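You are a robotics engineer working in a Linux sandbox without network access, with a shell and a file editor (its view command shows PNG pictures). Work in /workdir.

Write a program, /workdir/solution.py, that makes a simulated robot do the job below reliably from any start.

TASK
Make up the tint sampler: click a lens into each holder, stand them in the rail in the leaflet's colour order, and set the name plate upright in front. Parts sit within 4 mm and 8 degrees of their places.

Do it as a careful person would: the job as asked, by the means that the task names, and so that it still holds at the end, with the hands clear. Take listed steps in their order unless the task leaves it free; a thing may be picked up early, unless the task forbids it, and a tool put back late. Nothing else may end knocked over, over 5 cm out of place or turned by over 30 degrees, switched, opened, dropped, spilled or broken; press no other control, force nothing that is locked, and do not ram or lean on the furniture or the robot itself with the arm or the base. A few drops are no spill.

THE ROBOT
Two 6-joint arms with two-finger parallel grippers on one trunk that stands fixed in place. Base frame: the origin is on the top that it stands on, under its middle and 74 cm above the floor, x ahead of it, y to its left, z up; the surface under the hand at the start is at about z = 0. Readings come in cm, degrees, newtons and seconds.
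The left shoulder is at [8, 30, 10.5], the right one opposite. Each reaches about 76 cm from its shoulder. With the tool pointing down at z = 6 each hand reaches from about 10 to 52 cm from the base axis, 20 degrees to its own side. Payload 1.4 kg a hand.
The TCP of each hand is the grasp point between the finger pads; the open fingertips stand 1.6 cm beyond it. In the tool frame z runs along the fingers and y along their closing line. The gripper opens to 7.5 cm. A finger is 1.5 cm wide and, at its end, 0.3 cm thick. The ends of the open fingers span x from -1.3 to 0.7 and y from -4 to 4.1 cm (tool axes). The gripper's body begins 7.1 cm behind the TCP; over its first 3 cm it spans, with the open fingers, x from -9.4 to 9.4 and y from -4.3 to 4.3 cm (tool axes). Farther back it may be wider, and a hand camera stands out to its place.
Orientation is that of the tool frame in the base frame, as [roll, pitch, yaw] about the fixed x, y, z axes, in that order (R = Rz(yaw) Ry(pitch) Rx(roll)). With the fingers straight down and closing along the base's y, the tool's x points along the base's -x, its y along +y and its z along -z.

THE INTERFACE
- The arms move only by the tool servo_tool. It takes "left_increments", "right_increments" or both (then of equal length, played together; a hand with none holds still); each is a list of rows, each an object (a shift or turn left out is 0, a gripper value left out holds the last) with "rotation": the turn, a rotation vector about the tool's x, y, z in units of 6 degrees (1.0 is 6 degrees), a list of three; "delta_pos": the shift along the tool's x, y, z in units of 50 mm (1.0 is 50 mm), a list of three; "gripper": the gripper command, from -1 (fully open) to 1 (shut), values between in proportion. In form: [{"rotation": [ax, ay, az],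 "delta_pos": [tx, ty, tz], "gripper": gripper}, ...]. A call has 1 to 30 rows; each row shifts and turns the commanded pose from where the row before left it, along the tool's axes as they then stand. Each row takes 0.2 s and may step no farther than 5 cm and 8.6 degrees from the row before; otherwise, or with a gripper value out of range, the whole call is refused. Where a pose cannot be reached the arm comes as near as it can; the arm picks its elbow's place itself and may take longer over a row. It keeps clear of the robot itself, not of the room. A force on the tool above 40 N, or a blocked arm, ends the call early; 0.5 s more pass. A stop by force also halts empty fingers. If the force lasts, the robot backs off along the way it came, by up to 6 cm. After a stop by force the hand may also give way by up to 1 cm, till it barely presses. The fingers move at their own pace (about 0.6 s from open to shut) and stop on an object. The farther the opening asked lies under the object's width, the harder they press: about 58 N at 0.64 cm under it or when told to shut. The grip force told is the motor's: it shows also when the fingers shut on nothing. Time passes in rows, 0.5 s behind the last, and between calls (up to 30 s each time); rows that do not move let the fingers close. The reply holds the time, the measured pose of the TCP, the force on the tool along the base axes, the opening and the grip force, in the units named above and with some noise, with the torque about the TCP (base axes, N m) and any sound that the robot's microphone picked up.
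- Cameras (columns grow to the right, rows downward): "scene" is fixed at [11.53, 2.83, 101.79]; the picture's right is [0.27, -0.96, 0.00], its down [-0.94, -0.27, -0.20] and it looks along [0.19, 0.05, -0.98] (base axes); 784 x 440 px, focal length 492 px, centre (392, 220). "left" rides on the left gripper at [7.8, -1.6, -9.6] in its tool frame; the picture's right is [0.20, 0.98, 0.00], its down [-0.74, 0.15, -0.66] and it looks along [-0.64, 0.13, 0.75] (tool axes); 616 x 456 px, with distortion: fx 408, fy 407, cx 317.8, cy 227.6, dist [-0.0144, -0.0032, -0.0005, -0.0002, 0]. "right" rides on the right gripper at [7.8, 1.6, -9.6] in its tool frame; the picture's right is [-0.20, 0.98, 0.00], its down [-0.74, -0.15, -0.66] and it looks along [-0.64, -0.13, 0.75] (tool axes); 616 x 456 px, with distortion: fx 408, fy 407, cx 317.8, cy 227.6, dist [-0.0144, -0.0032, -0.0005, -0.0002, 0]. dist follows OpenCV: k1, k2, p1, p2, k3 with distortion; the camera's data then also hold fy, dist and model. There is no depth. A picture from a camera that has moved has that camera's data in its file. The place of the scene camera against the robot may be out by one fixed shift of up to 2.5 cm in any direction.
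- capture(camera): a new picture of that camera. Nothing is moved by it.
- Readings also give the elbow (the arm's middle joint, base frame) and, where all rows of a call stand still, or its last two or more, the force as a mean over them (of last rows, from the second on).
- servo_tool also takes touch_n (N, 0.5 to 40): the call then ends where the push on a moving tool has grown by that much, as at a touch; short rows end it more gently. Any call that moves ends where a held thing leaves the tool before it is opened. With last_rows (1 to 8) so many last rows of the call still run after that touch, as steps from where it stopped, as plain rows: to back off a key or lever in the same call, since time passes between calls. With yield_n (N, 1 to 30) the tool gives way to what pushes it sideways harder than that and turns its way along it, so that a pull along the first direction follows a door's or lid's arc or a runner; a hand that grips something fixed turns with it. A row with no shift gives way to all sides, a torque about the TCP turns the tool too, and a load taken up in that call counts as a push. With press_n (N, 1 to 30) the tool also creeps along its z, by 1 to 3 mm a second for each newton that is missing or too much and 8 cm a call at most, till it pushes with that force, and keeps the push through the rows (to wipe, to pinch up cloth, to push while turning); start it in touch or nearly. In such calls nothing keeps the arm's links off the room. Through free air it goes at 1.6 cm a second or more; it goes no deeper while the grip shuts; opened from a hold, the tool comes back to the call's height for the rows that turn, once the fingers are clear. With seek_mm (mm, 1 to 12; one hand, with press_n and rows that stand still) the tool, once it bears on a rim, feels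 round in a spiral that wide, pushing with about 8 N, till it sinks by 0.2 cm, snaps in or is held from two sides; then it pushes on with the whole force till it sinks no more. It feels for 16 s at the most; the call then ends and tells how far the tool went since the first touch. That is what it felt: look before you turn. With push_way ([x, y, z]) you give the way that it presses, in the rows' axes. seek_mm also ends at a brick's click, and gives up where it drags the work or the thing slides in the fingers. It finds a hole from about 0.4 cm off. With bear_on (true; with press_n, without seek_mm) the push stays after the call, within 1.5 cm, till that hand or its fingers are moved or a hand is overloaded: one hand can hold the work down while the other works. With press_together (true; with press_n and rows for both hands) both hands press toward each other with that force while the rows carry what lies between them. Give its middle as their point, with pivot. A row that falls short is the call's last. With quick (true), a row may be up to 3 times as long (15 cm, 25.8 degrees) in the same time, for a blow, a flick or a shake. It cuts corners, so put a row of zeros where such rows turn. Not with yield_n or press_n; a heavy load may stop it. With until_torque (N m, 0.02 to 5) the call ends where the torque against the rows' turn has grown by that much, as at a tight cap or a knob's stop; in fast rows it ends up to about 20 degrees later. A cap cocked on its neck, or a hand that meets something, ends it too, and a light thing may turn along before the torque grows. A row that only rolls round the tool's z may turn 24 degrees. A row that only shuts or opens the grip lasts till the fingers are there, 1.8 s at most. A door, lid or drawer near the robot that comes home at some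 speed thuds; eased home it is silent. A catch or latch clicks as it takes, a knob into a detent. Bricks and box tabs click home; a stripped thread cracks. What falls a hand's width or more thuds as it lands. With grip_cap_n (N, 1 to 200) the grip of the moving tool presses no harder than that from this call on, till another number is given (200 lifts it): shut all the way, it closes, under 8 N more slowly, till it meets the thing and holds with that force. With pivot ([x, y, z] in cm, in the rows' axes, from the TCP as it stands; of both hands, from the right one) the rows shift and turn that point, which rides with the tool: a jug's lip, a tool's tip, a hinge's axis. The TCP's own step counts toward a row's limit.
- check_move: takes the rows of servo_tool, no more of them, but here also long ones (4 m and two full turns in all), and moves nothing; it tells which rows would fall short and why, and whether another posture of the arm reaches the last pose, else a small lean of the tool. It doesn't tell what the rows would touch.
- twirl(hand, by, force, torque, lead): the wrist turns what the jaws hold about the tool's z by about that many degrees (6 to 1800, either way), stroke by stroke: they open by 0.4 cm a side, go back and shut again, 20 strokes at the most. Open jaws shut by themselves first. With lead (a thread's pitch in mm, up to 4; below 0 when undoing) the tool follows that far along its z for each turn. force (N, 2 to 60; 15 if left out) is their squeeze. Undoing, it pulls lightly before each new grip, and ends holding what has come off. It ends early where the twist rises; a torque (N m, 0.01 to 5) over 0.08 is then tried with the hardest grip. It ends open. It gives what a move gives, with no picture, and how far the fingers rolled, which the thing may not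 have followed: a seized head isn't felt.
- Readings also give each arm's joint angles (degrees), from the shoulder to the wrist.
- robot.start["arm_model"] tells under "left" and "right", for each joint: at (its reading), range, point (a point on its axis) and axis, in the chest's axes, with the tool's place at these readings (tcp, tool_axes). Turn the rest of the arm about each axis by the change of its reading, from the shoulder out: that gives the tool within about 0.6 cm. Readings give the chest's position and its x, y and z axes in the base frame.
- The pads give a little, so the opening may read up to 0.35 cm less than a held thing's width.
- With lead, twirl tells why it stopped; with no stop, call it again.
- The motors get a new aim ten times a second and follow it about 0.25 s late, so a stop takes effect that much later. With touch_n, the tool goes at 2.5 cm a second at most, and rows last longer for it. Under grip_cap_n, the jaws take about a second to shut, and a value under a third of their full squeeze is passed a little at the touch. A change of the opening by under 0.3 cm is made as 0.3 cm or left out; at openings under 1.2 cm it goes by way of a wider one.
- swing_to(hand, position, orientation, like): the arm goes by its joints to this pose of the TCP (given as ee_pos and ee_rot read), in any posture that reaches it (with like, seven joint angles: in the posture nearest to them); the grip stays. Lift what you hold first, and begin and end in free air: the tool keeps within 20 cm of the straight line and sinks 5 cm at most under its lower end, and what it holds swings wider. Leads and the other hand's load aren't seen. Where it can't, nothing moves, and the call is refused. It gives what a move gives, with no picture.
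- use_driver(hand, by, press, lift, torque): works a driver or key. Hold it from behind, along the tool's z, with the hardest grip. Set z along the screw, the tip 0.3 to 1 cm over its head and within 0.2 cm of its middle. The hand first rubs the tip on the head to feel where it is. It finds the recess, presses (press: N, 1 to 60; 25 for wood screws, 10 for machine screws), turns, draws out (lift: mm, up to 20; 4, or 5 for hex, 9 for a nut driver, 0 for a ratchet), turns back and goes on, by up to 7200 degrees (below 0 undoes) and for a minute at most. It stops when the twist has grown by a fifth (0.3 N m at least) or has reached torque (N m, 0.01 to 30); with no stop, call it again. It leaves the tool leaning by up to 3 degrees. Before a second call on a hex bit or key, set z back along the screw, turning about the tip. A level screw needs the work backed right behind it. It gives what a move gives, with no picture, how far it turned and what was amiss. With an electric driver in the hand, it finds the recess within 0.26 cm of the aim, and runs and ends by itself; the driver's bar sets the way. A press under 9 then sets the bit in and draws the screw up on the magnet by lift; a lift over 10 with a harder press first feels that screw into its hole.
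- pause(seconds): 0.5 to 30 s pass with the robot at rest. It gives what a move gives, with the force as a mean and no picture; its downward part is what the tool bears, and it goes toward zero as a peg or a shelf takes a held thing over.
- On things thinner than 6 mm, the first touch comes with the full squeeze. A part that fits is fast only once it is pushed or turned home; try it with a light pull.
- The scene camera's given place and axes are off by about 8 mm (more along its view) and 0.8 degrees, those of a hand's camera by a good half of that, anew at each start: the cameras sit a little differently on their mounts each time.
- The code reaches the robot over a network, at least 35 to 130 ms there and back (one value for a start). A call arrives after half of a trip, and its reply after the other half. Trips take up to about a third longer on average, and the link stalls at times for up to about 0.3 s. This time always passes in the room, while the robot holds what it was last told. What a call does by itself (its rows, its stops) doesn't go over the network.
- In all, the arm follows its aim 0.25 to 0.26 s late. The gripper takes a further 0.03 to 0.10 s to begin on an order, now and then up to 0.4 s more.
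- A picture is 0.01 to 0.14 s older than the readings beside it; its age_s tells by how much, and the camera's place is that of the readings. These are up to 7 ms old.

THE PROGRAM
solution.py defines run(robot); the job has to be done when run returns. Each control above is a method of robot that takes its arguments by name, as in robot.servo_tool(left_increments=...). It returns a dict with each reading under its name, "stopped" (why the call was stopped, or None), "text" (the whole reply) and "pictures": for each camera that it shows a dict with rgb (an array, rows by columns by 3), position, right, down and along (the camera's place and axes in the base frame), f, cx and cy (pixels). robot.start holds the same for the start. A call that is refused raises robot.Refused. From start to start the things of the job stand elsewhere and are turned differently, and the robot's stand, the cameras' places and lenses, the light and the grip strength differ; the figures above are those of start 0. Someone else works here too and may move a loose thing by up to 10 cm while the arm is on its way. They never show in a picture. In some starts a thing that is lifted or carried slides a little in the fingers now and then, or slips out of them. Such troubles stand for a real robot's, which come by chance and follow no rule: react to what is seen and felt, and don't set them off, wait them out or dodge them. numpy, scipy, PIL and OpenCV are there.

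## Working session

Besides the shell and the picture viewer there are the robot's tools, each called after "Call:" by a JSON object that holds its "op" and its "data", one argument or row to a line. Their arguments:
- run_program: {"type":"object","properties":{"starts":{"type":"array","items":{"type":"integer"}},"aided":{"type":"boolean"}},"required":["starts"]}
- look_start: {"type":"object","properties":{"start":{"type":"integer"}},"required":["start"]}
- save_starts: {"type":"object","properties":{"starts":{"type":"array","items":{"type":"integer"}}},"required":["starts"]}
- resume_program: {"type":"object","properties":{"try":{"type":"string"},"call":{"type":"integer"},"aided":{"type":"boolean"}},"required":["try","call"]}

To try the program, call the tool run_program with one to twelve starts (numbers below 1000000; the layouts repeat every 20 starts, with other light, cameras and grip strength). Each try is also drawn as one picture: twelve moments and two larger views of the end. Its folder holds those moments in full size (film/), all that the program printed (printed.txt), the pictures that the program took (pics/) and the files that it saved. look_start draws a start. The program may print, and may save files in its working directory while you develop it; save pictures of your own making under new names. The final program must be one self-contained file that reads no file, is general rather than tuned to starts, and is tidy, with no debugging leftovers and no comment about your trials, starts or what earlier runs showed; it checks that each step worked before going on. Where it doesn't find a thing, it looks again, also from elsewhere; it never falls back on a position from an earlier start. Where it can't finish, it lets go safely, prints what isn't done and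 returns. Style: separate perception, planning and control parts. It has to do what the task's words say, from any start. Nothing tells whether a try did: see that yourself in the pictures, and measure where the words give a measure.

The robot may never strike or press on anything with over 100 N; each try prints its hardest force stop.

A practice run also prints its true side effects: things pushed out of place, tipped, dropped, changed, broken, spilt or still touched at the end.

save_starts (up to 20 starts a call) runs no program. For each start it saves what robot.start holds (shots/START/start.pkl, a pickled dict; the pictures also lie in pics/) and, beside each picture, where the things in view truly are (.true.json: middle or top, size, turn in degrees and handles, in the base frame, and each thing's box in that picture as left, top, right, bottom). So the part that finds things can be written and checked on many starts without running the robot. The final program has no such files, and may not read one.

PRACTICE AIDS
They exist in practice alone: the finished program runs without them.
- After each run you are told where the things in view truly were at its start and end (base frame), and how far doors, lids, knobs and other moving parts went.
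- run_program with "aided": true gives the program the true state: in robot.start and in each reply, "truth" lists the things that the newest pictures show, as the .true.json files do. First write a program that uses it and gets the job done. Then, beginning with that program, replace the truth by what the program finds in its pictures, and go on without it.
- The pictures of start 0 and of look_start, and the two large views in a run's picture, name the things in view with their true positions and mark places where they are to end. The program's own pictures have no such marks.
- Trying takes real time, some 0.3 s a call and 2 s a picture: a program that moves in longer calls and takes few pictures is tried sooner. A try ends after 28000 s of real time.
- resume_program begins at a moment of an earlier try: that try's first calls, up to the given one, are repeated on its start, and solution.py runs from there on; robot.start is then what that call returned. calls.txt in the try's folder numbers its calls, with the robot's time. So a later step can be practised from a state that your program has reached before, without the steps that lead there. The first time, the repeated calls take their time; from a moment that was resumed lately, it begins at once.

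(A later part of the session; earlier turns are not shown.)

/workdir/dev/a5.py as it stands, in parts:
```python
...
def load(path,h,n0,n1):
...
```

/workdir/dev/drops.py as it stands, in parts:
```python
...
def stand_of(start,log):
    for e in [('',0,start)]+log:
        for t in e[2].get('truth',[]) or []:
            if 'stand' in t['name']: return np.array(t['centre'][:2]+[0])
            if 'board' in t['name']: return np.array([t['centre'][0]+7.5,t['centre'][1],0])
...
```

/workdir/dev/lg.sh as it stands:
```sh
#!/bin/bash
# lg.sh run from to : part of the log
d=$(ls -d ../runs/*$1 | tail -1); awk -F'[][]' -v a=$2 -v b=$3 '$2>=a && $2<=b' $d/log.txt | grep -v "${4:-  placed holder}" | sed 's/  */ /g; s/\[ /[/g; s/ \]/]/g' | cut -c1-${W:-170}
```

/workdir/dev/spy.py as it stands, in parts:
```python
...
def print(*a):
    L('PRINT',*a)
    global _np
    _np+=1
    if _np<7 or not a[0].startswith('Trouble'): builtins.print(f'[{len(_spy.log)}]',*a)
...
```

Call:
{"op": "run_program", "data": {
  "starts": [236,237,238,239,240,241,242,243,244,245,246,247],
  "aided": true
}}

```text
start 236: the program ran to its end; ended at 1972 s after 1227 calls; force stops 0; side effects: none; picture: runs/026_start236/film.png
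truly, at the start (base frame, cm): black lens holder middle [28.7, 22.1, 1.3], turned -87.0 degrees; black lens holder middle [28.7, 14.0, 1.3], turned -94.0 degrees; black lens holder middle [28.7, 5.3, 1.3], turned -88.0 degrees; black lens holder middle [28.7, -3.0, 1.3], turned -90.0 degrees; black lens holder middle [28.7, -11.3, 1.3], turned -93.0 degrees; black lens holder middle [28.7, -20.0, 1.3], turned -86.0 degrees; black lens holder middle [28.7, -28.1, 1.3], turned -92.0 degrees; cream name plate middle [28.5, -37.5, 2.6], turned 0.0 degrees; yellow lens middle [46.0, 31.5, 2.3], turned -90.0 degrees; orange lens middle [46.0, -30.0, 2.3], turned -90.0 degrees; pink lens middle [38.5, 24.0, 2.3], turned -90.0 degrees; purple lens middle [38.5, -37.5, 2.3], turned -90.0 degrees; blue lens middle [46.0, 24.0, 2.3], turned -90.0 degrees; green lens middle [38.5, -30.0, 2.3], turned -90.0 degrees; grey lens middle [38.5, 31.5, 2.3], turned -90.0 degrees; oak sample stand middle [43.5, -3.0, 3.5], turned -90.0 degrees
truly, at the end (base frame, cm): black lens holder middle [46.5, -8.8, 7.4], turned -90.0 degrees; black lens holder middle [26.4, 12.7, 1.3], turned -91.0 degrees; black lens holder middle [46.5, -20.4, 7.4], turned -90.0 degrees; black lens holder middle [46.5, 14.4, 7.4], turned -90.0 degrees; black lens holder middle [46.5, 8.6, 7.4], turned -90.0 degrees; black lens holder middle [46.5, -14.6, 7.4], turned -90.0 degrees; black lens holder middle [46.5, -3.0, 7.4], turned -90.0 degrees; cream name plate middle [39.5, -3.0, 4.2], turned 90.0 degrees; yellow lens middle [48.2, 14.4, 9.5], turned -141.0 degrees; orange lens middle [48.2, 8.6, 9.5], turned -58.0 degrees; purple lens middle [48.2, -3.0, 9.5], turned -76.0 degrees; blue lens middle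 [48.2, -8.8, 9.5], turned -98.0 degrees; green lens middle [48.2, -14.6, 9.5], turned -76.0 degrees; grey lens middle [48.2, -20.4, 9.5], turned -133.0 degrees; lens sample board middle [36.0, -3.0, 1.1], turned -90.0 degrees; oak sample stand middle [43.5, -3.0, 3.5], turned -90.0 degrees
[119] Trouble: the left arm stopped: stopped in row 6 (left hand): the held thing left the tool; the commanded pose is now the measured one.
[165] Trouble: the lens has not clicked.
[169] Trouble: the holder is not where it was.
[208] Trouble: the lens has not clicked.
[221] Trouble: the holder is not where it was.
[270] Trouble: the lens has not clicked.
[1227] Not done: 1 lenses are not clicked in; 1 holders are not in the rail.

start 237: the program ran to its end; ended at 926 s after 567 calls; force stops 0; side effects: none; picture: runs/026_start237/film.png
truly, at the start (base frame, cm): black lens holder middle [30.7, 28.3, 1.3], turned 122.0 degrees; black lens holder middle [28.7, 19.0, 1.3], turned -94.0 degrees; black lens holder middle [28.7, 10.3, 1.3], turned -88.0 degrees; black lens holder middle [28.7, 2.0, 1.3], turned -90.0 degrees; black lens holder middle [28.7, -6.3, 1.3], turned -93.0 degrees; black lens holder middle [28.7, -15.0, 1.3], turned -86.0 degrees; black lens holder middle [28.7, -23.1, 1.3], turned -92.0 degrees; cream name plate middle [28.5, -32.5, 2.6], turned 0.0 degrees; yellow lens middle [46.0, 36.5, 2.3], turned -90.0 degrees; orange lens middle [46.0, -25.0, 2.3], turned -90.0 degrees; pink lens middle [38.5, 29.0, 2.3], turned -90.0 degrees; purple lens middle [38.5, -32.5, 2.3], turned -90.0 degrees; blue lens middle [46.0, 29.0, 2.3], turned -90.0 degrees; green lens middle [38.5, -25.0, 2.3], turned -90.0 degrees; grey lens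 middle [38.5, 36.5, 2.3], turned -90.0 degrees; oak sample stand middle [43.5, 2.0, 3.5], turned -90.0 degrees
truly, at the end (base frame, cm): black lens holder middle [46.5, -3.7, 7.4], turned -89.0 degrees; black lens holder middle [46.5, 7.8, 7.4], turned -90.0 degrees; black lens holder middle [46.5, 19.4, 7.4], turned -90.0 degrees; black lens holder middle [46.5, -15.4, 7.4], turned -90.0 degrees; black lens holder middle [46.5, 13.6, 7.4], turned -90.0 degrees; black lens holder middle [46.5, 2.0, 7.4], turned -90.0 degrees; black lens holder middle [46.5, -9.6, 7.4], turned -90.0 degrees; cream name plate middle [39.5, 2.0, 4.2], turned 90.0 degrees; yellow lens middle [48.2, 19.4, 9.5], turned -131.0 degrees; orange lens middle [48.2, 13.6, 9.5], turned -59.0 degrees; pink lens middle [48.2, 7.8, 9.5], turned -104.0 degrees; purple lens middle [48.2, 2.0, 9.5], turned -65.0 degrees; blue lens middle [48.2, -3.7, 9.5], turned 60.0 degrees; green lens middle [48.2, -9.6, 9.5], turned -84.0 degrees; grey lens middle [48.2, -15.4, 9.5], turned -141.0 degrees; lens sample board middle [36.0, 2.0, 1.1], turned -90.0 degrees
[567] The tint sampler is made up.

start 238: the program ran to its end; ended at 885 s after 559 calls; force stops 0; side effects: none; picture: runs/026_start238/film.png
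truly, at the start (base frame, cm): black lens holder middle [23.7, 17.1, 1.3], turned -87.0 degrees; black lens holder middle [23.7, 9.0, 1.3], turned -94.0 degrees; black lens holder middle [23.7, 0.3, 1.3], turned -88.0 degrees; black lens holder middle [23.7, -8.0, 1.3], turned -90.0 degrees; black lens holder middle [23.7, -16.3, 1.3], turned -93.0 degrees; black lens holder middle [23.7, -25.0, 1.3], turned -86.0 degrees; black lens holder middle [23.7, -33.1, 1.3], turned -92.0 degrees; cream name plate middle [23.5, -42.5, 2.6], turned 0.0 degrees; yellow lens middle [41.0, 26.5, 2.3], turned -90.0 degrees; orange lens middle [41.0, -35.0, 2.3], turned -90.0 degrees; pink lens middle [33.5, 19.0, 2.3], turned -90.0 degrees; purple lens middle [33.5, -42.5, 2.3], turned -90.0 degrees; blue lens middle [41.0, 19.0, 2.3], turned -90.0 degrees; green lens middle [33.5, -35.0, 2.3], turned -90.0 degrees; grey lens middle [33.5, 26.5, 2.3], turned -90.0 degrees; oak sample stand middle [38.5, -8.0, 3.5], turned -90.0 degrees
truly, at the end (base frame, cm): black lens holder middle [41.5, 9.4, 7.4], turned -90.0 degrees; black lens holder middle [41.5, -2.2, 7.4], turned -90.0 degrees; black lens holder middle [41.5, -25.4, 7.4], turned -90.0 degrees; black lens holder middle [41.5, -13.8, 7.4], turned -90.0 degrees; black lens holder middle [41.5, -19.6, 7.4], turned -90.0 degrees; black lens holder middle [41.5, 3.6, 7.4], turned -90.0 degrees; black lens holder middle [41.5, -8.0, 7.4], turned -90.0 degrees; cream name plate middle [34.5, -8.1, 4.2], turned 90.0 degrees; yellow lens middle [43.2, 9.4, 9.5], turned -113.0 degrees; orange lens middle [43.2, 3.6, 9.5], turned -76.0 degrees; pink lens middle [43.2, -2.2, 9.5], turned -107.0 degrees; purple lens middle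 [43.2, -8.0, 9.5], turned -77.0 degrees; blue lens middle [43.2, -13.8, 9.5], turned -128.0 degrees; green lens middle [43.2, -19.6, 9.5], turned -51.0 degrees; grey lens middle [43.2, -25.4, 9.5], turned -136.0 degrees; lens sample board middle [31.0, -8.0, 1.1], turned -90.0 degrees
[559] The tint sampler is made up.

start 239: the program ran to its end; ended at 933 s after 590 calls; force stops 0; side effects: none; picture: runs/026_start239/film.png
truly, at the start (base frame, cm): black lens holder middle [23.7, 22.1, 1.3], turned -87.0 degrees; black lens holder middle [23.7, 14.0, 1.3], turned -94.0 degrees; black lens holder middle [23.7, 5.3, 1.3], turned -88.0 degrees; black lens holder middle [23.7, -3.0, 1.3], turned -90.0 degrees; black lens holder middle [23.7, -11.3, 1.3], turned -93.0 degrees; black lens holder middle [23.7, -20.0, 1.3], turned -86.0 degrees; black lens holder middle [23.7, -28.1, 1.3], turned -92.0 degrees; cream name plate middle [23.5, -37.5, 2.6], turned 0.0 degrees; yellow lens middle [41.0, 31.5, 2.3], turned -90.0 degrees; orange lens middle [41.0, -30.0, 2.3], turned -90.0 degrees; pink lens middle [33.5, 24.0, 2.3], turned -90.0 degrees; purple lens middle [33.5, -37.5, 2.3], turned -90.0 degrees; blue lens middle [41.0, 24.0, 2.3], turned -90.0 degrees; green lens middle [33.5, -30.0, 2.3], turned -90.0 degrees; grey lens middle [33.5, 31.5, 2.3], turned -90.0 degrees; tint sampler leaflet middle [58.4, -9.4, 13.3], turned -92.0 degrees
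truly, at the end (base frame, cm): black lens holder middle [41.5, 14.4, 7.4], turned -90.0 degrees; black lens holder middle [41.5, 2.8, 7.4], turned -90.0 degrees; black lens holder middle [41.5, -20.4, 7.4], turned -90.0 degrees; black lens holder middle [41.5, -8.8, 7.4], turned -90.0 degrees; black lens holder middle [41.5, -14.6, 7.4], turned -90.0 degrees; black lens holder middle [41.5, -3.0, 7.4], turned -90.0 degrees; black lens holder middle [41.5, 8.6, 7.4], turned -90.0 degrees; cream name plate middle [34.5, -3.0, 4.2], turned 90.0 degrees; yellow lens middle [43.2, 14.4, 9.5], turned -109.0 degrees; orange lens middle [43.2, 8.6, 9.5], turned -86.0 degrees; pink lens middle [43.2, 2.8, 9.5], turned -106.0 degrees; purple lens middle [43.2, -3.0, 9.5], turned -61.0 degrees; blue lens middle [43.2, -8.8, 9.5], turned -128.0 degrees; green lens middle [43.2, -14.6, 9.5], turned -53.0 degrees; grey lens middle [43.2, -20.4, 9.5], turned -136.0 degrees; lens sample board middle [31.0, -3.0, 1.1], turned -90.0 degrees
[590] The tint sampler is made up.

start 240: the program ran to its end; ended at 843 s after 542 calls; force stops 0; side effects: none; picture: runs/026_start240/film.png
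truly, at the start (base frame, cm): black lens holder middle [28.7, 32.1, 1.3], turned -87.0 degrees; black lens holder middle [28.7, 24.0, 1.3], turned -94.0 degrees; black lens holder middle [28.7, 15.3, 1.3], turned -88.0 degrees; black lens holder middle [28.7, 7.0, 1.3], turned -90.0 degrees; black lens holder middle [28.7, -1.3, 1.3], turned -93.0 degrees; black lens holder middle [28.7, -10.0, 1.3], turned -86.0 degrees; cream name plate middle [28.5, -27.5, 2.6], turned 0.0 degrees; yellow lens middle [46.0, 41.5, 2.3], turned -90.0 degrees; orange lens middle [46.0, -20.0, 2.3], turned -90.0 degrees; pink lens middle [38.5, 34.0, 2.3], turned -90.0 degrees; purple lens middle [38.5, -27.5, 2.3], turned -90.0 degrees; blue lens middle [46.0, 34.0, 2.3], turned -90.0 degrees; green lens middle [38.5, -20.0, 2.3], turned -90.0 degrees; grey lens middle [38.5, 41.5, 2.3], turned -90.0 degrees; oak sample stand middle [43.5, 7.0, 3.5], turned -90.0 degrees; lens sample board middle [36.0, 7.0, 1.1], turned -90.0 degrees
truly, at the end (base frame, cm): black lens holder middle [46.5, 24.4, 7.4], turned -90.0 degrees; black lens holder middle [46.5, 12.8, 7.4], turned -90.0 degrees; black lens holder middle [46.5, 1.2, 7.4], turned -90.0 degrees; black lens holder middle [46.5, -10.4, 7.4], turned -90.0 degrees; black lens holder middle [46.5, 18.6, 7.4], turned -90.0 degrees; black lens holder middle [46.5, 7.0, 7.4], turned -90.0 degrees; black lens holder middle [46.5, -4.6, 7.4], turned -90.0 degrees; cream name plate middle [39.5, 6.9, 4.2], turned 90.0 degrees; yellow lens middle [48.3, 24.4, 9.5], turned -98.0 degrees; orange lens middle [48.3, 18.6, 9.5], turned -61.0 degrees; pink lens middle [48.3, 12.8, 9.5], turned -101.0 degrees; purple lens middle [48.3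, 7.0, 9.5], turned -68.0 degrees; blue lens middle [48.3, 1.2, 9.5], turned -119.0 degrees; green lens middle [48.3, -4.6, 9.5], turned -83.0 degrees; grey lens middle [48.2, -10.4, 9.5], turned -144.0 degrees; lens sample board middle [36.0, 7.0, 1.1], turned -90.0 degrees
[542] The tint sampler is made up.

start 241: the program ran to its end; ended at 894 s after 600 calls; force stops 0; side effects: none; picture: runs/026_start241/film.png
truly, at the start (base frame, cm): black lens holder middle [28.7, 22.1, 1.3], turned -87.0 degrees; black lens holder middle [28.7, 14.0, 1.3], turned -94.0 degrees; black lens holder middle [28.7, -3.0, 1.3], turned -90.0 degrees; black lens holder middle [28.7, -11.3, 1.3], turned -93.0 degrees; black lens holder middle [28.7, -20.0, 1.3], turned -86.0 degrees; black lens holder middle [28.7, -28.1, 1.3], turned -92.0 degrees; cream name plate middle [28.5, -37.5, 2.6], turned 0.0 degrees; yellow lens middle [46.0, 31.5, 2.3], turned -90.0 degrees; orange lens middle [46.0, -30.0, 2.3], turned -90.0 degrees; pink lens middle [38.5, 24.0, 2.3], turned -90.0 degrees; purple lens middle [38.5, -37.5, 2.3], turned -90.0 degrees; blue lens middle [46.0, 24.0, 2.3], turned -90.0 degrees; green lens middle [38.5, -30.0, 2.3], turned -90.0 degrees; grey lens middle [38.5, 31.5, 2.3], turned -90.0 degrees; oak sample stand middle [43.5, -3.0, 3.5], turned -90.0 degrees; lens sample board middle [36.0, -3.0, 1.1], turned -90.0 degrees
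truly, at the end (base frame, cm): black lens holder middle [46.5, 2.8, 7.4], turned -90.0 degrees; black lens holder middle [46.5, 14.4, 7.4], turned -90.0 degrees; black lens holder middle [46.5, -20.4, 7.4], turned -90.0 degrees; black lens holder middle [46.5, -8.8, 7.4], turned -90.0 degrees; black lens holder middle [46.5, 8.6, 7.4], turned -90.0 degrees; black lens holder middle [46.5, -14.6, 7.4], turned -90.0 degrees; black lens holder middle [46.5, -3.0, 7.4], turned -90.0 degrees; cream name plate middle [39.5, -3.0, 4.2], turned 90.0 degrees; yellow lens middle [48.2, 14.4, 9.5], turned -115.0 degrees; orange lens middle [48.2, 8.6, 9.5], turned -59.0 degrees; pink lens middle [48.2, 2.8, 9.5], turned -97.0 degrees; purple lens middle [48.2, -3.0, 9.5], turned -76.0 degrees; blue lens middle [48.2, -8.8, 9.5], turned -127.0 degrees; green lens middle [48.2, -14.6, 9.5], turned -77.0 degrees; grey lens middle [48.2, -20.4, 9.5], turned -132.0 degrees; lens sample board middle [36.0, -3.0, 1.1], turned -90.0 degrees
[600] The tint sampler is made up.

start 242: the program ran to its end; ended at 947 s after 616 calls; force stops 0; side effects: none; picture: runs/026_start242/film.png
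truly, at the start (base frame, cm): black lens holder middle [28.7, 22.1, 1.3], turned -87.0 degrees; black lens holder middle [28.7, 14.0, 1.3], turned -94.0 degrees; black lens holder middle [28.7, 5.3, 1.3], turned -88.0 degrees; black lens holder middle [28.7, -3.0, 1.3], turned -90.0 degrees; black lens holder middle [28.7, -11.3, 1.3], turned -93.0 degrees; black lens holder middle [28.7, -20.0, 1.3], turned -86.0 degrees; black lens holder middle [28.7, -28.1, 1.3], turned -92.0 degrees; cream name plate middle [28.5, -37.5, 2.6], turned 0.0 degrees; yellow lens middle [46.0, 31.5, 2.3], turned -90.0 degrees; orange lens middle [46.0, -30.0, 2.3], turned -90.0 degrees; pink lens middle [38.5, 24.0, 2.3], turned -90.0 degrees; purple lens middle [38.5, -37.5, 2.3], turned -90.0 degrees; blue lens middle [46.0, 24.0, 2.3], turned -90.0 degrees; green lens middle [38.5, -30.0, 2.3], turned -90.0 degrees; grey lens middle [38.5, 31.5, 2.3], turned -90.0 degrees; oak sample stand middle [43.5, -3.0, 3.5], turned -90.0 degrees
truly, at the end (base frame, cm): black lens holder middle [46.5, 2.8, 7.4], turned -90.0 degrees; black lens holder middle [46.5, 14.4, 7.4], turned -90.0 degrees; black lens holder middle [46.5, -20.4, 7.4], turned -90.0 degrees; black lens holder middle [46.5, -8.8, 7.4], turned -90.0 degrees; black lens holder middle [46.5, 8.6, 7.4], turned -90.0 degrees; black lens holder middle [46.5, -14.6, 7.4], turned -90.0 degrees; black lens holder middle [46.5, -3.0, 7.4], turned -90.0 degrees; cream name plate middle [39.5, -3.1, 4.2], turned 90.0 degrees; yellow lens middle [48.2, 14.4, 9.5], turned -111.0 degrees; orange lens middle [48.2, 8.6, 9.5], turned -58.0 degrees; pink lens middle [48.3, 2.8, 9.5], turned -96.0 degrees; purple lens middle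 [48.3, -3.0, 9.5], turned -76.0 degrees; blue lens middle [48.3, -8.8, 9.5], turned -125.0 degrees; green lens middle [48.3, -14.6, 9.5], turned -77.0 degrees; grey lens middle [48.3, -20.4, 9.5], turned -129.0 degrees; lens sample board middle [36.0, -3.0, 1.1], turned -90.0 degrees
[616] The tint sampler is made up.

start 243: the program ran to its end; ended at 960 s after 611 calls; force stops 0; side effects: none; picture: runs/026_start243/film.png
truly, at the start (base frame, cm): black lens holder middle [23.7, 27.1, 1.3], turned -87.0 degrees; black lens holder middle [23.7, 19.0, 1.3], turned -94.0 degrees; black lens holder middle [23.7, 10.3, 1.3], turned -88.0 degrees; black lens holder middle [23.7, 2.0, 1.3], turned -90.0 degrees; black lens holder middle [23.7, -6.3, 1.3], turned -93.0 degrees; black lens holder middle [23.7, -15.0, 1.3], turned -86.0 degrees; black lens holder middle [23.7, -23.1, 1.3], turned -92.0 degrees; cream name plate middle [23.5, -32.5, 2.6], turned 0.0 degrees; yellow lens middle [41.0, 36.5, 2.3], turned -90.0 degrees; orange lens middle [41.0, -25.0, 2.3], turned -90.0 degrees; pink lens middle [33.5, 29.0, 2.3], turned -90.0 degrees; purple lens middle [33.5, -32.5, 2.3], turned -90.0 degrees; blue lens middle [41.0, 29.0, 2.3], turned -90.0 degrees; green lens middle [33.5, -25.0, 2.3], turned -90.0 degrees; grey lens middle [33.5, 36.5, 2.3], turned -90.0 degrees; tint sampler leaflet middle [58.6, 11.5, 13.3], turned -93.0 degrees
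truly, at the end (base frame, cm): black lens holder middle [41.5, 19.4, 7.4], turned -90.0 degrees; black lens holder middle [41.5, 7.8, 7.4], turned -90.0 degrees; black lens holder middle [41.5, -3.8, 7.4], turned -90.0 degrees; black lens holder middle [41.5, -15.4, 7.4], turned -90.0 degrees; black lens holder middle [41.5, 13.6, 7.4], turned -90.0 degrees; black lens holder middle [41.5, -9.6, 7.4], turned -90.0 degrees; black lens holder middle [41.5, 2.0, 7.4], turned -90.0 degrees; cream name plate middle [34.5, 2.1, 4.2], turned 90.0 degrees; yellow lens middle [43.3, 19.4, 9.5], turned -105.0 degrees; orange lens middle [43.3, 13.6, 9.5], turned -55.0 degrees; pink lens middle [43.3, 7.8, 9.5], turned -107.0 degrees; purple lens middle [43.3, 2.0, 9.5], turned -71.0 degrees; blue lens middle [43.3, -3.8, 9.5], turned -126.0 degrees; green lens middle [43.3, -9.6, 9.5], turned -74.0 degrees; grey lens middle [43.3, -15.4, 9.5], turned -151.0 degrees; lens sample board middle [31.0, 2.0, 1.1], turned -90.0 degrees
[611] The tint sampler is made up.

start 244: the program ran to its end; ended at 871 s after 565 calls; force stops 0; side effects: none; picture: runs/026_start244/film.png
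truly, at the start (base frame, cm): black lens holder middle [28.7, 27.1, 1.3], turned -87.0 degrees; black lens holder middle [28.7, 19.0, 1.3], turned -94.0 degrees; black lens holder middle [28.7, 10.3, 1.3], turned -88.0 degrees; black lens holder middle [28.7, 2.0, 1.3], turned -90.0 degrees; black lens holder middle [28.7, -6.3, 1.3], turned -93.0 degrees; black lens holder middle [28.7, -15.0, 1.3], turned -86.0 degrees; black lens holder middle [28.7, -23.1, 1.3], turned -92.0 degrees; cream name plate middle [28.5, -32.5, 2.6], turned 0.0 degrees; yellow lens middle [46.0, 36.5, 2.3], turned -90.0 degrees; orange lens middle [46.0, -25.0, 2.3], turned -90.0 degrees; pink lens middle [38.5, 29.0, 2.3], turned -90.0 degrees; purple lens middle [38.5, -32.5, 2.3], turned -90.0 degrees; blue lens middle [46.0, 29.0, 2.3], turned -90.0 degrees; green lens middle [38.5, -25.0, 2.3], turned -90.0 degrees; grey lens middle [38.5, 36.5, 2.3], turned -90.0 degrees; oak sample stand middle [43.5, 2.0, 3.5], turned -90.0 degrees
truly, at the end (base frame, cm): black lens holder middle [46.5, 7.8, 7.4], turned -90.0 degrees; black lens holder middle [46.5, 19.4, 7.4], turned -90.0 degrees; black lens holder middle [46.5, -3.8, 7.4], turned -90.0 degrees; black lens holder middle [46.6, -15.4, 7.4], turned -90.0 degrees; black lens holder middle [46.5, 13.6, 7.4], turned -90.0 degrees; black lens holder middle [46.5, -9.6, 7.4], turned -90.0 degrees; black lens holder middle [46.5, 2.0, 7.4], turned -90.0 degrees; cream name plate middle [39.5, 1.9, 4.2], turned 90.0 degrees; yellow lens middle [48.3, 19.4, 9.5], turned -115.0 degrees; orange lens middle [48.3, 13.6, 9.5], turned -60.0 degrees; pink lens middle [48.3, 7.8, 9.5], turned -96.0 degrees; purple lens middle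 [48.3, 2.0, 9.5], turned -74.0 degrees; blue lens middle [48.3, -3.8, 9.5], turned -122.0 degrees; green lens middle [48.3, -9.6, 9.5], turned -77.0 degrees; grey lens middle [48.3, -15.4, 9.5], turned -143.0 degrees; lens sample board middle [36.0, 2.0, 1.1], turned -90.0 degrees
[565] The tint sampler is made up.

start 245: the program ran to its end; ended at 911 s after 599 calls; force stops 0; side effects: none; picture: runs/026_start245/film.png
truly, at the start (base frame, cm): black lens holder middle [23.7, 4.0, 1.3], turned -94.0 degrees; black lens holder middle [25.2, -4.3, 1.3], turned 91.0 degrees; black lens holder middle [23.9, -13.0, 1.3], turned 86.0 degrees; black lens holder middle [23.7, -21.3, 1.3], turned -93.0 degrees; black lens holder middle [23.7, -30.0, 1.3], turned -86.0 degrees; black lens holder middle [23.7, -38.1, 1.3], turned -92.0 degrees; cream name plate middle [23.5, -47.5, 2.6], turned 0.0 degrees; yellow lens middle [41.0, 21.5, 2.3], turned -90.0 degrees; orange lens middle [41.0, -40.0, 2.3], turned -90.0 degrees; purple lens middle [33.5, -47.5, 2.3], turned -90.0 degrees; blue lens middle [41.0, 14.0, 2.3], turned -90.0 degrees; green lens middle [33.5, -40.0, 2.3], turned -90.0 degrees; oak sample stand middle [38.5, -13.0, 3.5], turned -90.0 degrees; lens sample board middle [31.0, -13.0, 1.1], turned -90.0 degrees; tint sampler leaflet middle [60.2, -8.1, 13.3], turned -90.0 degrees
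truly, at the end (base frame, cm): black lens holder middle [41.5, 4.4, 7.4], turned -90.0 degrees; black lens holder middle [41.5, -7.2, 7.4], turned -90.0 degrees; black lens holder middle [41.5, -30.4, 7.4], turned -90.0 degrees; black lens holder middle [41.5, -18.8, 7.4], turned -90.0 degrees; black lens holder middle [41.5, -13.0, 7.4], turned -90.0 degrees; black lens holder middle [41.5, -1.4, 7.4], turned -90.0 degrees; black lens holder middle [41.5, -24.6, 7.4], turned -90.0 degrees; cream name plate middle [34.5, -13.0, 4.2], turned 90.0 degrees; yellow lens middle [43.2, 4.4, 9.5], turned -115.0 degrees; orange lens middle [43.2, -1.4, 9.5], turned -83.0 degrees; pink lens middle [43.2, -7.2, 9.5], turned -104.0 degrees; purple lens middle [43.2, -13.0, 9.5], turned -42.0 degrees; blue lens middle [43.2, -18.8, 9.5], turned 56.0 degrees; green lens middle [43.2, -24.6, 9.5], turned -91.0 degrees; grey lens middle [43.2, -30.4, 9.5], turned 50.0 degrees; lens sample board middle [31.0, -13.0, 1.1], turned -90.0 degrees
[599] The tint sampler is made up.

start 246: the program ran to its end; ended at 843 s after 530 calls; force stops 0; side effects: none; picture: runs/026_start246/film.png
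truly, at the start (base frame, cm): black lens holder middle [23.7, 27.1, 1.3], turned -87.0 degrees; black lens holder middle [23.7, 19.0, 1.3], turned -94.0 degrees; black lens holder middle [23.7, 10.3, 1.3], turned -88.0 degrees; black lens holder middle [23.7, -6.3, 1.3], turned -93.0 degrees; black lens holder middle [23.7, -15.0, 1.3], turned -86.0 degrees; black lens holder middle [25.2, -24.7, 1.3], turned -117.0 degrees; cream name plate middle [23.5, -32.5, 2.6], turned 0.0 degrees; yellow lens middle [41.0, 36.5, 2.3], turned -90.0 degrees; orange lens middle [41.0, -25.0, 2.3], turned -90.0 degrees; pink lens middle [33.5, 29.0, 2.3], turned -90.0 degrees; purple lens middle [33.5, -32.5, 2.3], turned -90.0 degrees; blue lens middle [41.0, 29.0, 2.3], turned -90.0 degrees; green lens middle [33.5, -25.0, 2.3], turned -90.0 degrees; grey lens middle [33.5, 36.5, 2.3], turned -90.0 degrees; oak sample stand middle [38.5, 2.0, 3.5], turned -90.0 degrees; tint sampler leaflet middle [58.0, 6.5, 13.3], turned -90.0 degrees
truly, at the end (base frame, cm): black lens holder middle [41.5, -3.8, 7.4], turned -90.0 degrees; black lens holder middle [41.5, 19.4, 7.4], turned -90.0 degrees; black lens holder middle [41.5, 7.8, 7.4], turned -90.0 degrees; black lens holder middle [41.5, -15.4, 7.4], turned -90.0 degrees; black lens holder middle [41.5, 13.6, 7.4], turned -90.0 degrees; black lens holder middle [41.5, 2.0, 7.4], turned -90.0 degrees; black lens holder middle [41.5, -9.6, 7.4], turned -90.0 degrees; cream name plate middle [34.5, 2.0, 4.2], turned 90.0 degrees; yellow lens middle [43.2, 19.4, 9.5], turned -118.0 degrees; orange lens middle [43.2, 13.6, 9.5], turned -55.0 degrees; pink lens middle [43.2, 7.8, 9.5], turned -125.0 degrees; purple lens middle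 [43.2, 2.0, 9.5], turned -61.0 degrees; blue lens middle [43.3, -3.8, 9.5], turned -96.0 degrees; green lens middle [43.3, -9.6, 9.5], turned -70.0 degrees; grey lens middle [43.3, -15.4, 9.5], turned -150.0 degrees; brown divider middle [31.5, -36.7, -18.7], turned 0.0 degrees
[530] The tint sampler is made up.

start 247: the program ran to its end; ended at 1962 s after 1349 calls; force stops 0; side effects: none; picture: runs/026_start247/film.png
truly, at the start (base frame, cm): black lens holder middle [23.7, 32.1, 1.3], turned -87.0 degrees; black lens holder middle [23.7, 24.0, 1.3], turned -94.0 degrees; black lens holder middle [23.7, 15.3, 1.3], turned -88.0 degrees; black lens holder middle [23.7, 7.0, 1.3], turned -90.0 degrees; black lens holder middle [23.7, -1.3, 1.3], turned -93.0 degrees; black lens holder middle [23.7, -10.0, 1.3], turned -86.0 degrees; cream name plate middle [23.5, -27.5, 2.6], turned 0.0 degrees; yellow lens middle [41.0, 41.5, 2.3], turned -90.0 degrees; orange lens middle [41.0, -20.0, 2.3], turned -90.0 degrees; pink lens middle [33.5, 34.0, 2.3], turned -90.0 degrees; purple lens middle [33.5, -27.5, 2.3], turned -90.0 degrees; blue lens middle [41.0, 34.0, 2.3], turned -90.0 degrees; grey lens middle [33.5, 41.5, 2.3], turned -90.0 degrees; oak sample stand middle [38.5, 7.0, 3.5], turned -90.0 degrees; tint sampler leaflet middle [58.6, 10.5, 13.3], turned -91.0 degrees; lens sample board middle [31.0, 7.0, 1.1], turned -90.0 degrees
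truly, at the end (base frame, cm): black lens holder middle [41.5, 1.1, 7.4], turned -90.0 degrees; black lens holder middle [41.5, 24.3, 7.4], turned -90.0 degrees; black lens holder middle [41.5, 12.7, 7.4], turned -90.0 degrees; black lens holder middle [41.5, -10.5, 7.4], turned -90.0 degrees; black lens holder middle [41.5, 18.5, 7.4], turned -90.0 degrees; black lens holder middle [41.5, 6.9, 7.4], turned -90.0 degrees; cream name plate middle [34.4, 7.0, 4.2], turned 90.0 degrees; yellow lens middle [43.2, 24.3, 9.5], turned -113.0 degrees; orange lens middle [43.2, 18.5, 9.5], turned -56.0 degrees; pink lens middle [43.2, 12.7, 9.5], turned -127.0 degrees; purple lens middle [43.2, 6.9, 9.5], turned -62.0 degrees; blue lens middle [43.2, 1.1, 9.5], turned -93.0 degrees; grey lens middle [43.2, -10.5, 9.5], turned -156.0 degrees; lens sample board middle [31.0, 6.9, 1.1], turned -90.0 degrees; oak sample stand middle [38.4, 6.9, 3.5], turned -90.0 degrees; tint sampler leaflet middle [58.6, 10.5, 13.3], turned -91.0 degrees
[86] Trouble: the right arm stopped: stopped in row 4 (right hand): the held thing left the tool; the commanded pose is now the measured one.
[136] Trouble: the lens has not clicked.
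[202] Trouble: the right arm does not come to rest in its place.
[270] Trouble: the right arm does not come to rest in its place.
[337] Trouble: the right arm does not come to rest in its place.
[404] Trouble: the right arm does not come to rest in its place.
[1349] Not done: 1 lenses are not clicked in; 1 holders are not in the rail.
```

```bash
cd /workdir/dev && ./lg.sh 026_start236 100 225 "  placed holder\|settled" | cut -c1-150 | head -70
```

```text
[101] look right [-0.01 0.01 -0.01 -0.01 -0.03 -0.01] stand [0.17 -0.] -0.05 0.85 34
[101] confirmed holder3@[-11.97 -25.22 0.9]/-2 0.91 74 [0.4 0.77 0.15]
[102] press 15 force [0.34 0. 16.79] off [-0.03 -0.08 -0.03] 
[103] REPLY None snap
[103] press 20 force [-0.13 0.28 22.47] off [0.01 -0.1 -0.12] snap
[105] look right [-0. 0.01 0.02 -0.04 0.02 -0.02] stand [0.17 -0.01] -0.06 0.73 78
[105] confirmed holder3@[-12. -25.2 0.9]/-2 0.75 73 [0.4 0.77 0.15]
[105] PICK_UP lens2@[-4.9 26.96 2.3]/0 move(left 0.3 pitch 0)
[105] PARK right
[108] look left [0.15 0.05 -0.04 -0.1 0.02 -0.04] stand [0.17 -0.01] -0.06 0.73 56
[108] confirmed lens2@[-4.88 26.97 2.3]/0 1.0 56 
[113] look left [0.02 0.02 -0. -0.02 0.01 -0.03] stand [0.17 -0.01] -0.06 0.6 30
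[113] confirmed lens2@[-4.88 26.98 2.3]/0 1.0 56 
[116] LAY_IN left holderNone@[-11.95 16.75 0.9]/-4 [-11.95 16.75 2.21]/-29
[118] look left [-0.01 -0.03 -0. 0.05 -0. 0.04] load [-0.08 0.01 0.16 0.57 0.95 0.] 1.0 4.03 stand [0.18 0.] -0.03 0.87 151
[118] confirmed holderNone@[-11.94 16.79 0.9]/-4 0.89 83 
[119] REPLY stopped in row 6 (left hand): the held thing left the tool; the commanded pose is now the measured one None
[119] PRINT Trouble: the left arm stopped: stopped in row 6 (left hand): the held thing left the tool; the commanded pose is now the measured one.
[119] RECOVER
[122] FIND_AGAIN lens2@[-11.9 16.7 3.5]/-29
[124] look left [-0.01 0.05 -0. -0.1 -0.04 -0.03] stand [0.15 -0.02] 0.04 0.9 391 LOST lens2@[-11.9 16.7 3.5]/-29
[126] look left [0.07 -0.03 -0.01 0.13 0.16 -0.1] stand [0.15 -0.02] 0.0 0.9 207
[126] CLICK left holder2@[-11.94 16.76 0.9]/-4 [0.02 -0.01 2.46]/155
[128] look left [0.02 0.02 -0. -0. 0.02 -0.03] stand [0.15 -0.04] 0.0 0.97 225
[128] confirmed holder2@[-11.96 16.76 0.9]/-4 0.91 78 [0.05 0.58 0.35]
[132] look left [0. 0. 0. 0. 0.02 0.02] stand [0.16 -0.04] 0.0 0.97 120
[132] confirmed holder2@[-11.96 16.74 0.9]/-4 0.93 81 [0.04 0.55 0.33]
[133] press 15 force [1.79 -0.68 19.8] off [0.07 -0.04 0.07] 
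[134] press 20 force [0.74 -0.16 24.03] off [0.05 -0.03 0.05] 
[135] press 26 force [0.62 0.03 28.24] off [-0.11 0.04 -0.13] 
[137] look left [-0.03 0.03 -0. -0.01 -0.07 -0.06] stand [0.13 -0.05] 0.01 0.97 240
[137] confirmed holder2@[-11.99 16.73 0.9]/-4 0.9 80 [0.04 0.57 0.34]
[137] SWEEP_IN left holder2@[-11.99 16.73 0.9]/-4 [0.02 0.01 2.46]/-160
[139] look left [0.05 -0. -0.03 0.03 0.09 -0.03] stand [0.12 -0.05] -0.01 0.82 73
[139] confirmed holder2@[-11.97 16.73 0.9]/-4 0.88 94 [0.05 0.61 0.36]
[144] look left [-0.01 0. 0. 0.02 0.01 -0.02] stand [0.12 -0.05] -0.01 0.69 48
[144] confirmed holder2@[-11.98 16.73 0.9]/-4 0.89 97 [0.07 0.65 0.39]
[147] press 6 force [-0.66 0.11 8.99] off [0.02 0.07 0.09] 
[149] SWEEP_IN left holder2@[-11.98 16.73 0.9]/-4 [0.01 -0.02 2.46]/110
[151] look left [-0.04 0. -0.02 -0.02 0.06 0.04] stand [0.12 -0.07] -0.01 0.76 106
[151] confirmed holder2@[-12. 16.95 0.9]/-4 0.5 115 [-0.03 0.56 0.32]
[155] look left [-0.05 0.01 -0. -0.07 -0.08 0.06] stand [0.12 -0.07] -0.01 0.78 41
[155] confirmed holder2@[-12.13 17.09 0.9]/-2 0.9 113 [-0.04 0.56 0.32]
[160] look left [0.02 -0.02 0.01 0.06 -0. -0.08] stand [0.12 -0.07] -0.01 0.75 40
[160] confirmed holder2@[-12.12 17.04 0.9]/-2 0.92 112 [-0.04 0.58 0.33]
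[163] press 6 force [2.48 -1.51 10.49] off [0.01 -0.01 0.03] 
[165] PRINT Trouble: the lens has not clicked.
[165] RECOVER
[167] CLICK left holder2@[-12.12 17.04 0.9]/-2 [0.02 -0.01 2.46]/154
[169] look left [-0.01 0.03 0.01 -0.08 0.01 -0.] stand [0.12 -0.09] -0.0 0.98 227
[169] PRINT Trouble: the holder is not where it was.
[169] RECOVER
[171] FIND_AGAIN holder2@[-12.12 17.04 0.9]/-2
[173] look left [-0.02 0.01 -0.02 -0.04 -0.08 0.04] stand [0.11 -0.04] 0.01 0.89 391 LOST holder2@[-12.12 17.04 0.9]/-2
[175] recognise holderNone@[-12.52 17.13 0.9]/-0 0.83 [array([0.04, 0.49, 0.29], dtype=float32)] True
[175] look left [0.04 -0.01 -0.02 0.02 0.08 -0.04] stand [0.12 -0.03] -0.04 0.88 204
[175] CLICK left holder2@[-12.52 17.13 0.9]/-0 [0.02 -0.01 2.46]/151
[177] look left [0.02 0.02 0.01 -0.04 0.05 0.] stand [0.13 -0.05] -0.03 0.98 216
[177] confirmed holder2@[-12.52 17.13 0.9]/-0 0.91 80 [0.04 0.58 0.34]
[179] look left [-0. 0.01 -0.01 0. -0. -0.03] stand [0.1 -0.06] -0.04 0.94 109
[179] confirmed holder2@[-12.53 17.1 0.9]/-0 0.91 81 [0.04 0.56 0.34]
[180] press 15 force [2.07 -0.72 19.55] off [0.01 -0.08 0.1] 
[181] press 20 force [0.32 0.04 23.18] off [0.01 -0.07 0.09] 
[182] press 26 force [0.36 0.96 27.4] off [-0.2 0.04 -0.2] 
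[184] look left [-0.01 0.01 0. 0.01 -0.02 -0.03] stand [0.09 -0.08] -0.05 0.99 213
[184] confirmed holder2@[-12.55 17.09 0.9]/-1 0.89 81 [0.04 0.57 0.35]
[184] SWEEP_IN left holder2@[-12.55 17.09 0.9]/-1 [0.02 0.01 2.46]/-164
[186] look left [0.02 -0. -0. -0.02 0.03 0.03] stand [0.1 -0.07] -0.05 0.82 60
[186] confirmed holder2@[-12.55 17.1 0.9]/-0 0.92 92 [0.05 0.61 0.36]
[192] look left [0.01 -0.02 -0.01 0.04 0.02 0.02] stand [0.1 -0.07] -0.05 0.76 37
```

```bash
cd /workdir/dev && ./lg.sh 026_start247 70 205 "  placed holder" | cut -c1-150 | head -60; cat pc.py; cat drops.py
```

```text
[70] press 15 force [-0.2 -0.13 15.09] off [0.02 0. -0.08] 
[71] REPLY None snap
[71] press 20 force [-0.16 0.05 20.9] off [0.01 0.01 -0.21] snap
[73] look left [-0. -0.01 0.03 0.04 0.01 -0.04] stand [0.21 0.11] -0.02 0.92 145
[73] confirmed holder2@[-11.93 8.5 0.9]/2 0.8 79 [0.1 0.67 0.42]
[73] PICK_UP lens5@[-4.9 -26.95 2.3]/-6 move(right 0.3 pitch 0)
[73] PARK left
[76] look right [-0.03 -0.01 -0.04 -0. 0.06 0.13] stand [0.21 0.11] -0.02 0.85 33
[76] confirmed lens5@[-4.92 -26.98 2.3]/-6 1.0 56 
[79] settled 0.1 from [-0.04 0.06 0.06] in 1 to 0.8
[80] look right [0.04 0.04 0.01 -0.03 0.15 -0.01] stand [0.21 0.11] -0.02 0.67 18
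[80] confirmed lens5@[-4.89 -27. 2.3]/-6 1.0 56 
[83] LAY_IN right holderNone@[-11.96 -25.17 0.9]/-2 [-11.96 -25.19 2.21]/26
[85] look right [0.01 0.01 -0.03 -0.03 0.02 -0.01] load [0.01 -0.01 0. 0.04 0.03 0.] 0.92 4.02 stand [0.18 0.04] -0.05 0.85 85
[85] confirmed holderNone@[-11.97 -25.14 0.9]/-2 0.93 82 
[86] REPLY stopped in row 4 (right hand): the held thing left the tool; the commanded pose is now the measured one None
[86] PRINT Trouble: the right arm stopped: stopped in row 4 (right hand): the held thing left the tool; the commanded pose is now the measured one.
[86] RECOVER
[89] FIND_AGAIN lens5@[-11.46 -24.94 4.33]/26
[91] look right [-0.08 0.02 0.02 -0.06 -0.08 0.02] stand [0.13 0.04] -0.1 0.86 205 LOST lens5@[-11.46 -24.94 4.33]/26
[93] look right [-0.06 -0.03 -0.03 0.13 0.06 -0.07] stand [0.12 0.02] -0.1 0.87 117 LOST lens5@[-11.46 -24.94 4.33]/26
[95] look right [-0.03 -0.06 0.04 -0.05 0.12 0.01] stand [0.12 0.01] -0.09 0.76 80
[95] CLICK right holder5@[-12. -25.16 0.9]/-2 [0.02 0.01 2.46]/-152
[97] look right [0.03 -0.03 -0.02 0.09 0.04 0.] stand [0.12 0.01] -0.09 0.9 48
[97] confirmed holder5@[-11.98 -25.18 0.9]/-2 0.94 69 [1.06 0.48 0.84]
[99] settled 0.12 from [0.11 -0. 0.18] in 1 to 0.3
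[100] look right [0. 0. 0. -0.02 0.01 0.03] stand [0.12 0.01] -0.09 0.91 23
[100] confirmed holder5@[-11.97 -25.18 0.9]/-2 0.94 80 [1.21 0.5 0.95]
[101] press 15 force [0.92 0.93 18.58] off [0.15 0.1 0.01] 
[102] press 20 force [0.06 0.71 23.42] off [0.15 0.09 -0.02] 
[103] press 26 force [0.12 0.84 28.08] off [-0.03 -0.01 -0.2] 
[105] look right [-0.01 -0.01 -0. -0.01 -0.01 0.05] stand [0.12 0.01] -0.09 0.88 48
[105] confirmed holder5@[-11.99 -25.18 0.9]/-2 0.94 66 [1.17 0.49 0.93]
[105] SWEEP_IN right holder5@[-11.99 -25.18 0.9]/-2 [0.01 0.02 2.46]/-107
[107] look right [0.04 0.03 -0. 0.04 0.08 -0.03] stand [0.12 0.01] -0.09 0.87 38
[107] confirmed holder5@[-12. -25.18 0.9]/-2 0.97 115 [1.21 0.51 0.94]
[109] settled 0.05 from [0.07 -0.06 0.64] in 1 to 0.7
[110] look right [0.02 -0.02 0. 0.07 0.02 0.01] stand [0.12 0.01] -0.09 0.95 22
[110] confirmed holder5@[-11.98 -25.14 0.9]/-2 0.96 112 [1.22 0.52 0.95]
[113] press 6 force [0.04 -0.64 10.13] off [0.04 -0.03 0.03] 
[115] SWEEP_IN right holder5@[-11.98 -25.14 0.9]/-2 [0.02 -0.01 2.46]/163
[117] look right [0.03 -0.05 -0.02 0.18 0.11 0.02] stand [0.12 0.01] -0.09 0.92 13
[117] confirmed holder5@[-11.98 -25.18 0.9]/-2 0.72 90 [1.02 0.36 0.79]
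[130] settled 0.05 from [-0.07 0.05 0.65] in 12 to 1.1
[131] look right [-0. 0.02 -0.01 -0.05 -0.01 0.] stand [0.12 0.01] -0.09 1.0 7
[131] confirmed holder5@[-11.99 -25.2 0.9]/-2 0.71 94 [1.02 0.35 0.79]
[134] press 6 force [2.51 1.29 11.4] off [0.1 0.01 0.05] 
[136] PRINT Trouble: the lens has not clicked.
[136] RECOVER
[138] CLICK right holder5@[-11.99 -25.2 0.9]/-2 [0.02 0.01 2.46]/-152
[140] look right [-0.02 -0.02 -0.01 0.04 -0.05 0.] stand [0.12 0.01] -0.09 0.91 43
[140] confirmed holder5@[-12.01 -25.17 0.9]/-2 0.73 78 [1.05 0.42 0.82]
[142] look right [0.02 -0. 0.01 0.01 0.05 -0.] stand [0.12 0.01] -0.09 0.96 23
[142] confirmed holder5@[-11.99 -25.16 0.9]/-2 0.74 80 [1.09 0.45 0.85]
[143] press 15 force [1.74 -0.58 14.81] off [-0.06 -0.05 -0.23] 
[144] press 20 force [0.77 -0.01 20.94] off [-0.05 -0.05 -0.27] 
[145] press 26 force [1.4 -0.35 26.55] off [-0.13 -0.08 -0.4] 
[147] look right [-0. -0.02 0.01 0.02 0.01 0.05] stand [0.12 0.01] -0.09 0.88 42
[147] confirmed holder5@[-12.13 -25.2 0.9]/-3 0.71 65 [1.04 0.41 0.81]
[147] SWEEP_IN right holder5@[-12.13 -25.2 0.9]/-3 [0.01 0.02 2.46]/-107
"""pc.py run call call ... : montage (m1.png) of the captures at these log numbers; option -o draws the model's edges"""
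import pickle,sys,glob,os,cv2,numpy as np,mont
def files(d):
    start,log=pickle.load(open(d+'/log.pkl','rb'))
    fs=sorted((f for f in glob.glob(d+'/pics/*.png') if not os.path.basename(f).startswith('000')),key=lambda f:int(os.path.basename(f).split('_')[0]))
    idx=[i+1 for i,e in enumerate(log) if e[0]=='capture']
    assert len(idx)==len(fs),(len(idx),len(fs))
    return dict(zip(idx,fs)),log
def picture(F,log,c):
    side=log[c-1][1]['camera']; p=dict(log[c-1][2]['pictures'][side]); p['rgb']=cv2.imread(F[c])[:,:,::-1].copy(); return p
def scene(S,r):
    S._st=getattr(S,"_st",None) or S.StandShape(); B=[S.Body(S.BoardShape(),np.eye(4)),S.Body(S._st,r.get('stand',np.eye(4)))]
    for name,f,lost,held,filled,sup,seen in r['things']:
        sh={'lens':S.Lens.bare,'holder':S.Holder.filled if filled else S.Holder.bare,'name plate':S.Plate.bare if abs(f[1,3])>25 and not held else S.Plate.free}[name]
        if held: B.append(S.Body(sh,r['tool']@r['load']))
        elif not lost: B.append(S.Body(sh,f))
    return B
if __name__=='__main__':
    a=sys.argv[1:]; ov='-o' in a; a=[x for x in a if x!='-o']; d=glob.glob('../runs/*'+a[0])[-1] if not os.path.isdir(a[0]) else a[0]
    F,log=files(d); ims=[]; R={r['call']:r for r in pickle.load(open(d+'/looks.pkl','rb'))}
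    for c in map(int,a[1:]):
        im=cv2.imread(F[c])[::-1,::-1].copy()
        if ov and c in R:
            import core as S,dbg
            r=R[c]; v=S.View(picture(F,log,c)); S.block_fingers(v,r['mount'],r['gap']); im=dbg.overlay(S,v,r['tool']@r['mount'],scene(S,r),scale=1)
        cv2.putText(im,str(c),(4,20),0,0.7,(0,255,255),2); ims.append(im)
    n=len(ims); mont.mont(ims,'m1.png',min(n,3) if n!=4 else 2,False,float(os.environ.get('SC',0.7 if n>2 else 1.0)))
import pickle,sys,glob,re,numpy as np
np.set_printoptions(precision=1,suppress=True,linewidth=200)
def stand_of(start,log):
    for e in [('',0,start)]+log:
        for t in e[2].get('truth',[]) or []:
            if 'stand' in t['name']: return np.array(t['centre'][:2]+[0])
            if 'board' in t['name']: return np.array([t['centre'][0]+7.5,t['centre'][1],0])
if __name__=='__main__':
  for d in sorted(glob.glob('../runs/'+sys.argv[1]+'*')):
    start,log=pickle.load(open(d+'/log.pkl','rb')); st=stand_of(start,log); lines=open(d+'/log.txt').read().split('\n')
    for i,l in enumerate(lines):
        m=re.match(r'\[(\d+)\] DROP (lens|holder)(\S)@.* at \[(.*?)\].* path (\d+)',l)
        if not m: continue
        c=int(m[1]); at=np.array(m[4].split(),float); col='yellow orange pink purple blue green grey'.split()[int(m[3])]
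        seen=[t for e in log[c+2:c+40] if e[0]=='capture' for t in e[2].get('truth',[]) if t['name'].startswith(col)]
        res=next((x for x in lines[i+3:] if re.search('Trouble|PICK_UP|CLICK',x)),'')
        t=seen[0] if seen else None
        print(d[-3:],c,m[2],col,'path',m[5],'at',at,'->',*([np.array(t['centre'])-st,'tilt',t['tilt']] if t else ['unseen']),re.sub(r'@.*|PRINT ','',res)[:60])
```

```bash
cd /workdir/dev && cat > tt.py <<'E'
"""tt.py run name from to : truth of things whose name starts so (stand frame)"""
import pickle,sys,glob,numpy as np
from drops import stand_of
d=glob.glob('../runs/*'+sys.argv[1])[-1]; start,log=pickle.load(open(d+'/log.pkl','rb')); st=stand_of(start,log); last=None
np.set_printoptions(precision=2,suppress=True)
for i,e in enumerate(log):
    if int(sys.argv[3])<=i+1<=int(sys.argv[4]) and e[0]=='capture':
        T=e[2].get('truth',[]); L=[t for t in T if t['name'].startswith(sys.argv[2])]
        for t in L:
            c=np.array(t['centre'])-st; H=[np.array(h['centre'])-st for h in T if 'holder' in h['name']]
            h=min(H,key=lambda h:np.linalg.norm(h-c)) if H else None
            k=(tuple(c.round(1)),t['tilt'])
            if k!=last: print(i+1,c,'tilt',t['tilt'],'holder',h)
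            last=k
E
python3 tt.py 026_start236 pink 110 330; echo; python3 tt.py 026_start247 green 80 330; python3 pc.py 026_start236 118 124 126 128 137 155
```

```text
113 [-5.  27.   2.3] tilt 0 holder [-14.8  25.1   1.3]
118 [-12.3  16.6   5.3] tilt 1 holder [-14.8  17.    1.3]
124 [-11.8  16.4   1.7] tilt 14 holder [-14.8  17.    1.3]
137 [-11.8  16.4   1.7] tilt 13 holder [-14.8  17.    1.3]
151 [-11.9  16.9   1.7] tilt 12 holder [-14.9  17.3   1.3]
169 [-12.1  16.8   1.8] tilt 14 holder [-15.3  17.2   1.3]
199 [-12.3  17.5   1.7] tilt 13 holder [-15.3  17.2   1.3]
212 [-12.7  17.4   1.7] tilt 10 holder [-15.7  17.1   1.3]
221 [-12.7  17.4   1.7] tilt 13 holder [-15.7  17.1   1.3]
258 [-12.7  17.4   1.7] tilt 12 holder [-15.7  17.1   1.3]
274 [-13.2  17.3   1.7] tilt 9 holder [-16.2  17.    1.3]
311 [-13.1  17.3   1.7] tilt 10 holder [-16.2  17.    1.3]
324 [-14.   17.3   1.7] tilt 10 holder [-17.   17.    1.3]

80 [ -5.  -27.    2.3] tilt 0 holder [-14.8 -25.1   1.3]
85 [-11.9 -25.4   5.4] tilt 1 holder [-14.8 -25.1   1.3]
91 [-11.5 -25.4   1.8] tilt 16 holder [-14.8 -25.1   1.3]
105 [-11.5 -25.4   1.8] tilt 15 holder [-14.8 -25.1   1.3]
117 [-14.  -24.9   1.9] tilt 0 holder [-14.8 -25.1   1.3]
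147 [-14.1 -25.    1.9] tilt 0 holder [-14.9 -25.1   1.3]
189 [-14.2 -25.    1.9] tilt 0 holder [-15.  -25.2   1.3]
215 [-14.3 -25.1   1.9] tilt 0 holder [-15.1 -25.2   1.3]
244 [-14.3 -25.2   1.9] tilt 0 holder [-15.2 -25.3   1.3]
257 [-14.4 -25.2   1.9] tilt 0 holder [-15.2 -25.3   1.3]
275 [-14.5 -25.2   1.9] tilt 0 holder [-15.3 -25.3   1.3]
282 [-14.4 -25.3   1.9] tilt 0 holder [-15.3 -25.3   1.3]
298 [-14.5 -25.3   1.9] tilt 0 holder [-15.4 -25.4   1.3]
311 [-14.5 -25.4   1.9] tilt 0 holder [-15.4 -25.4   1.3]
```

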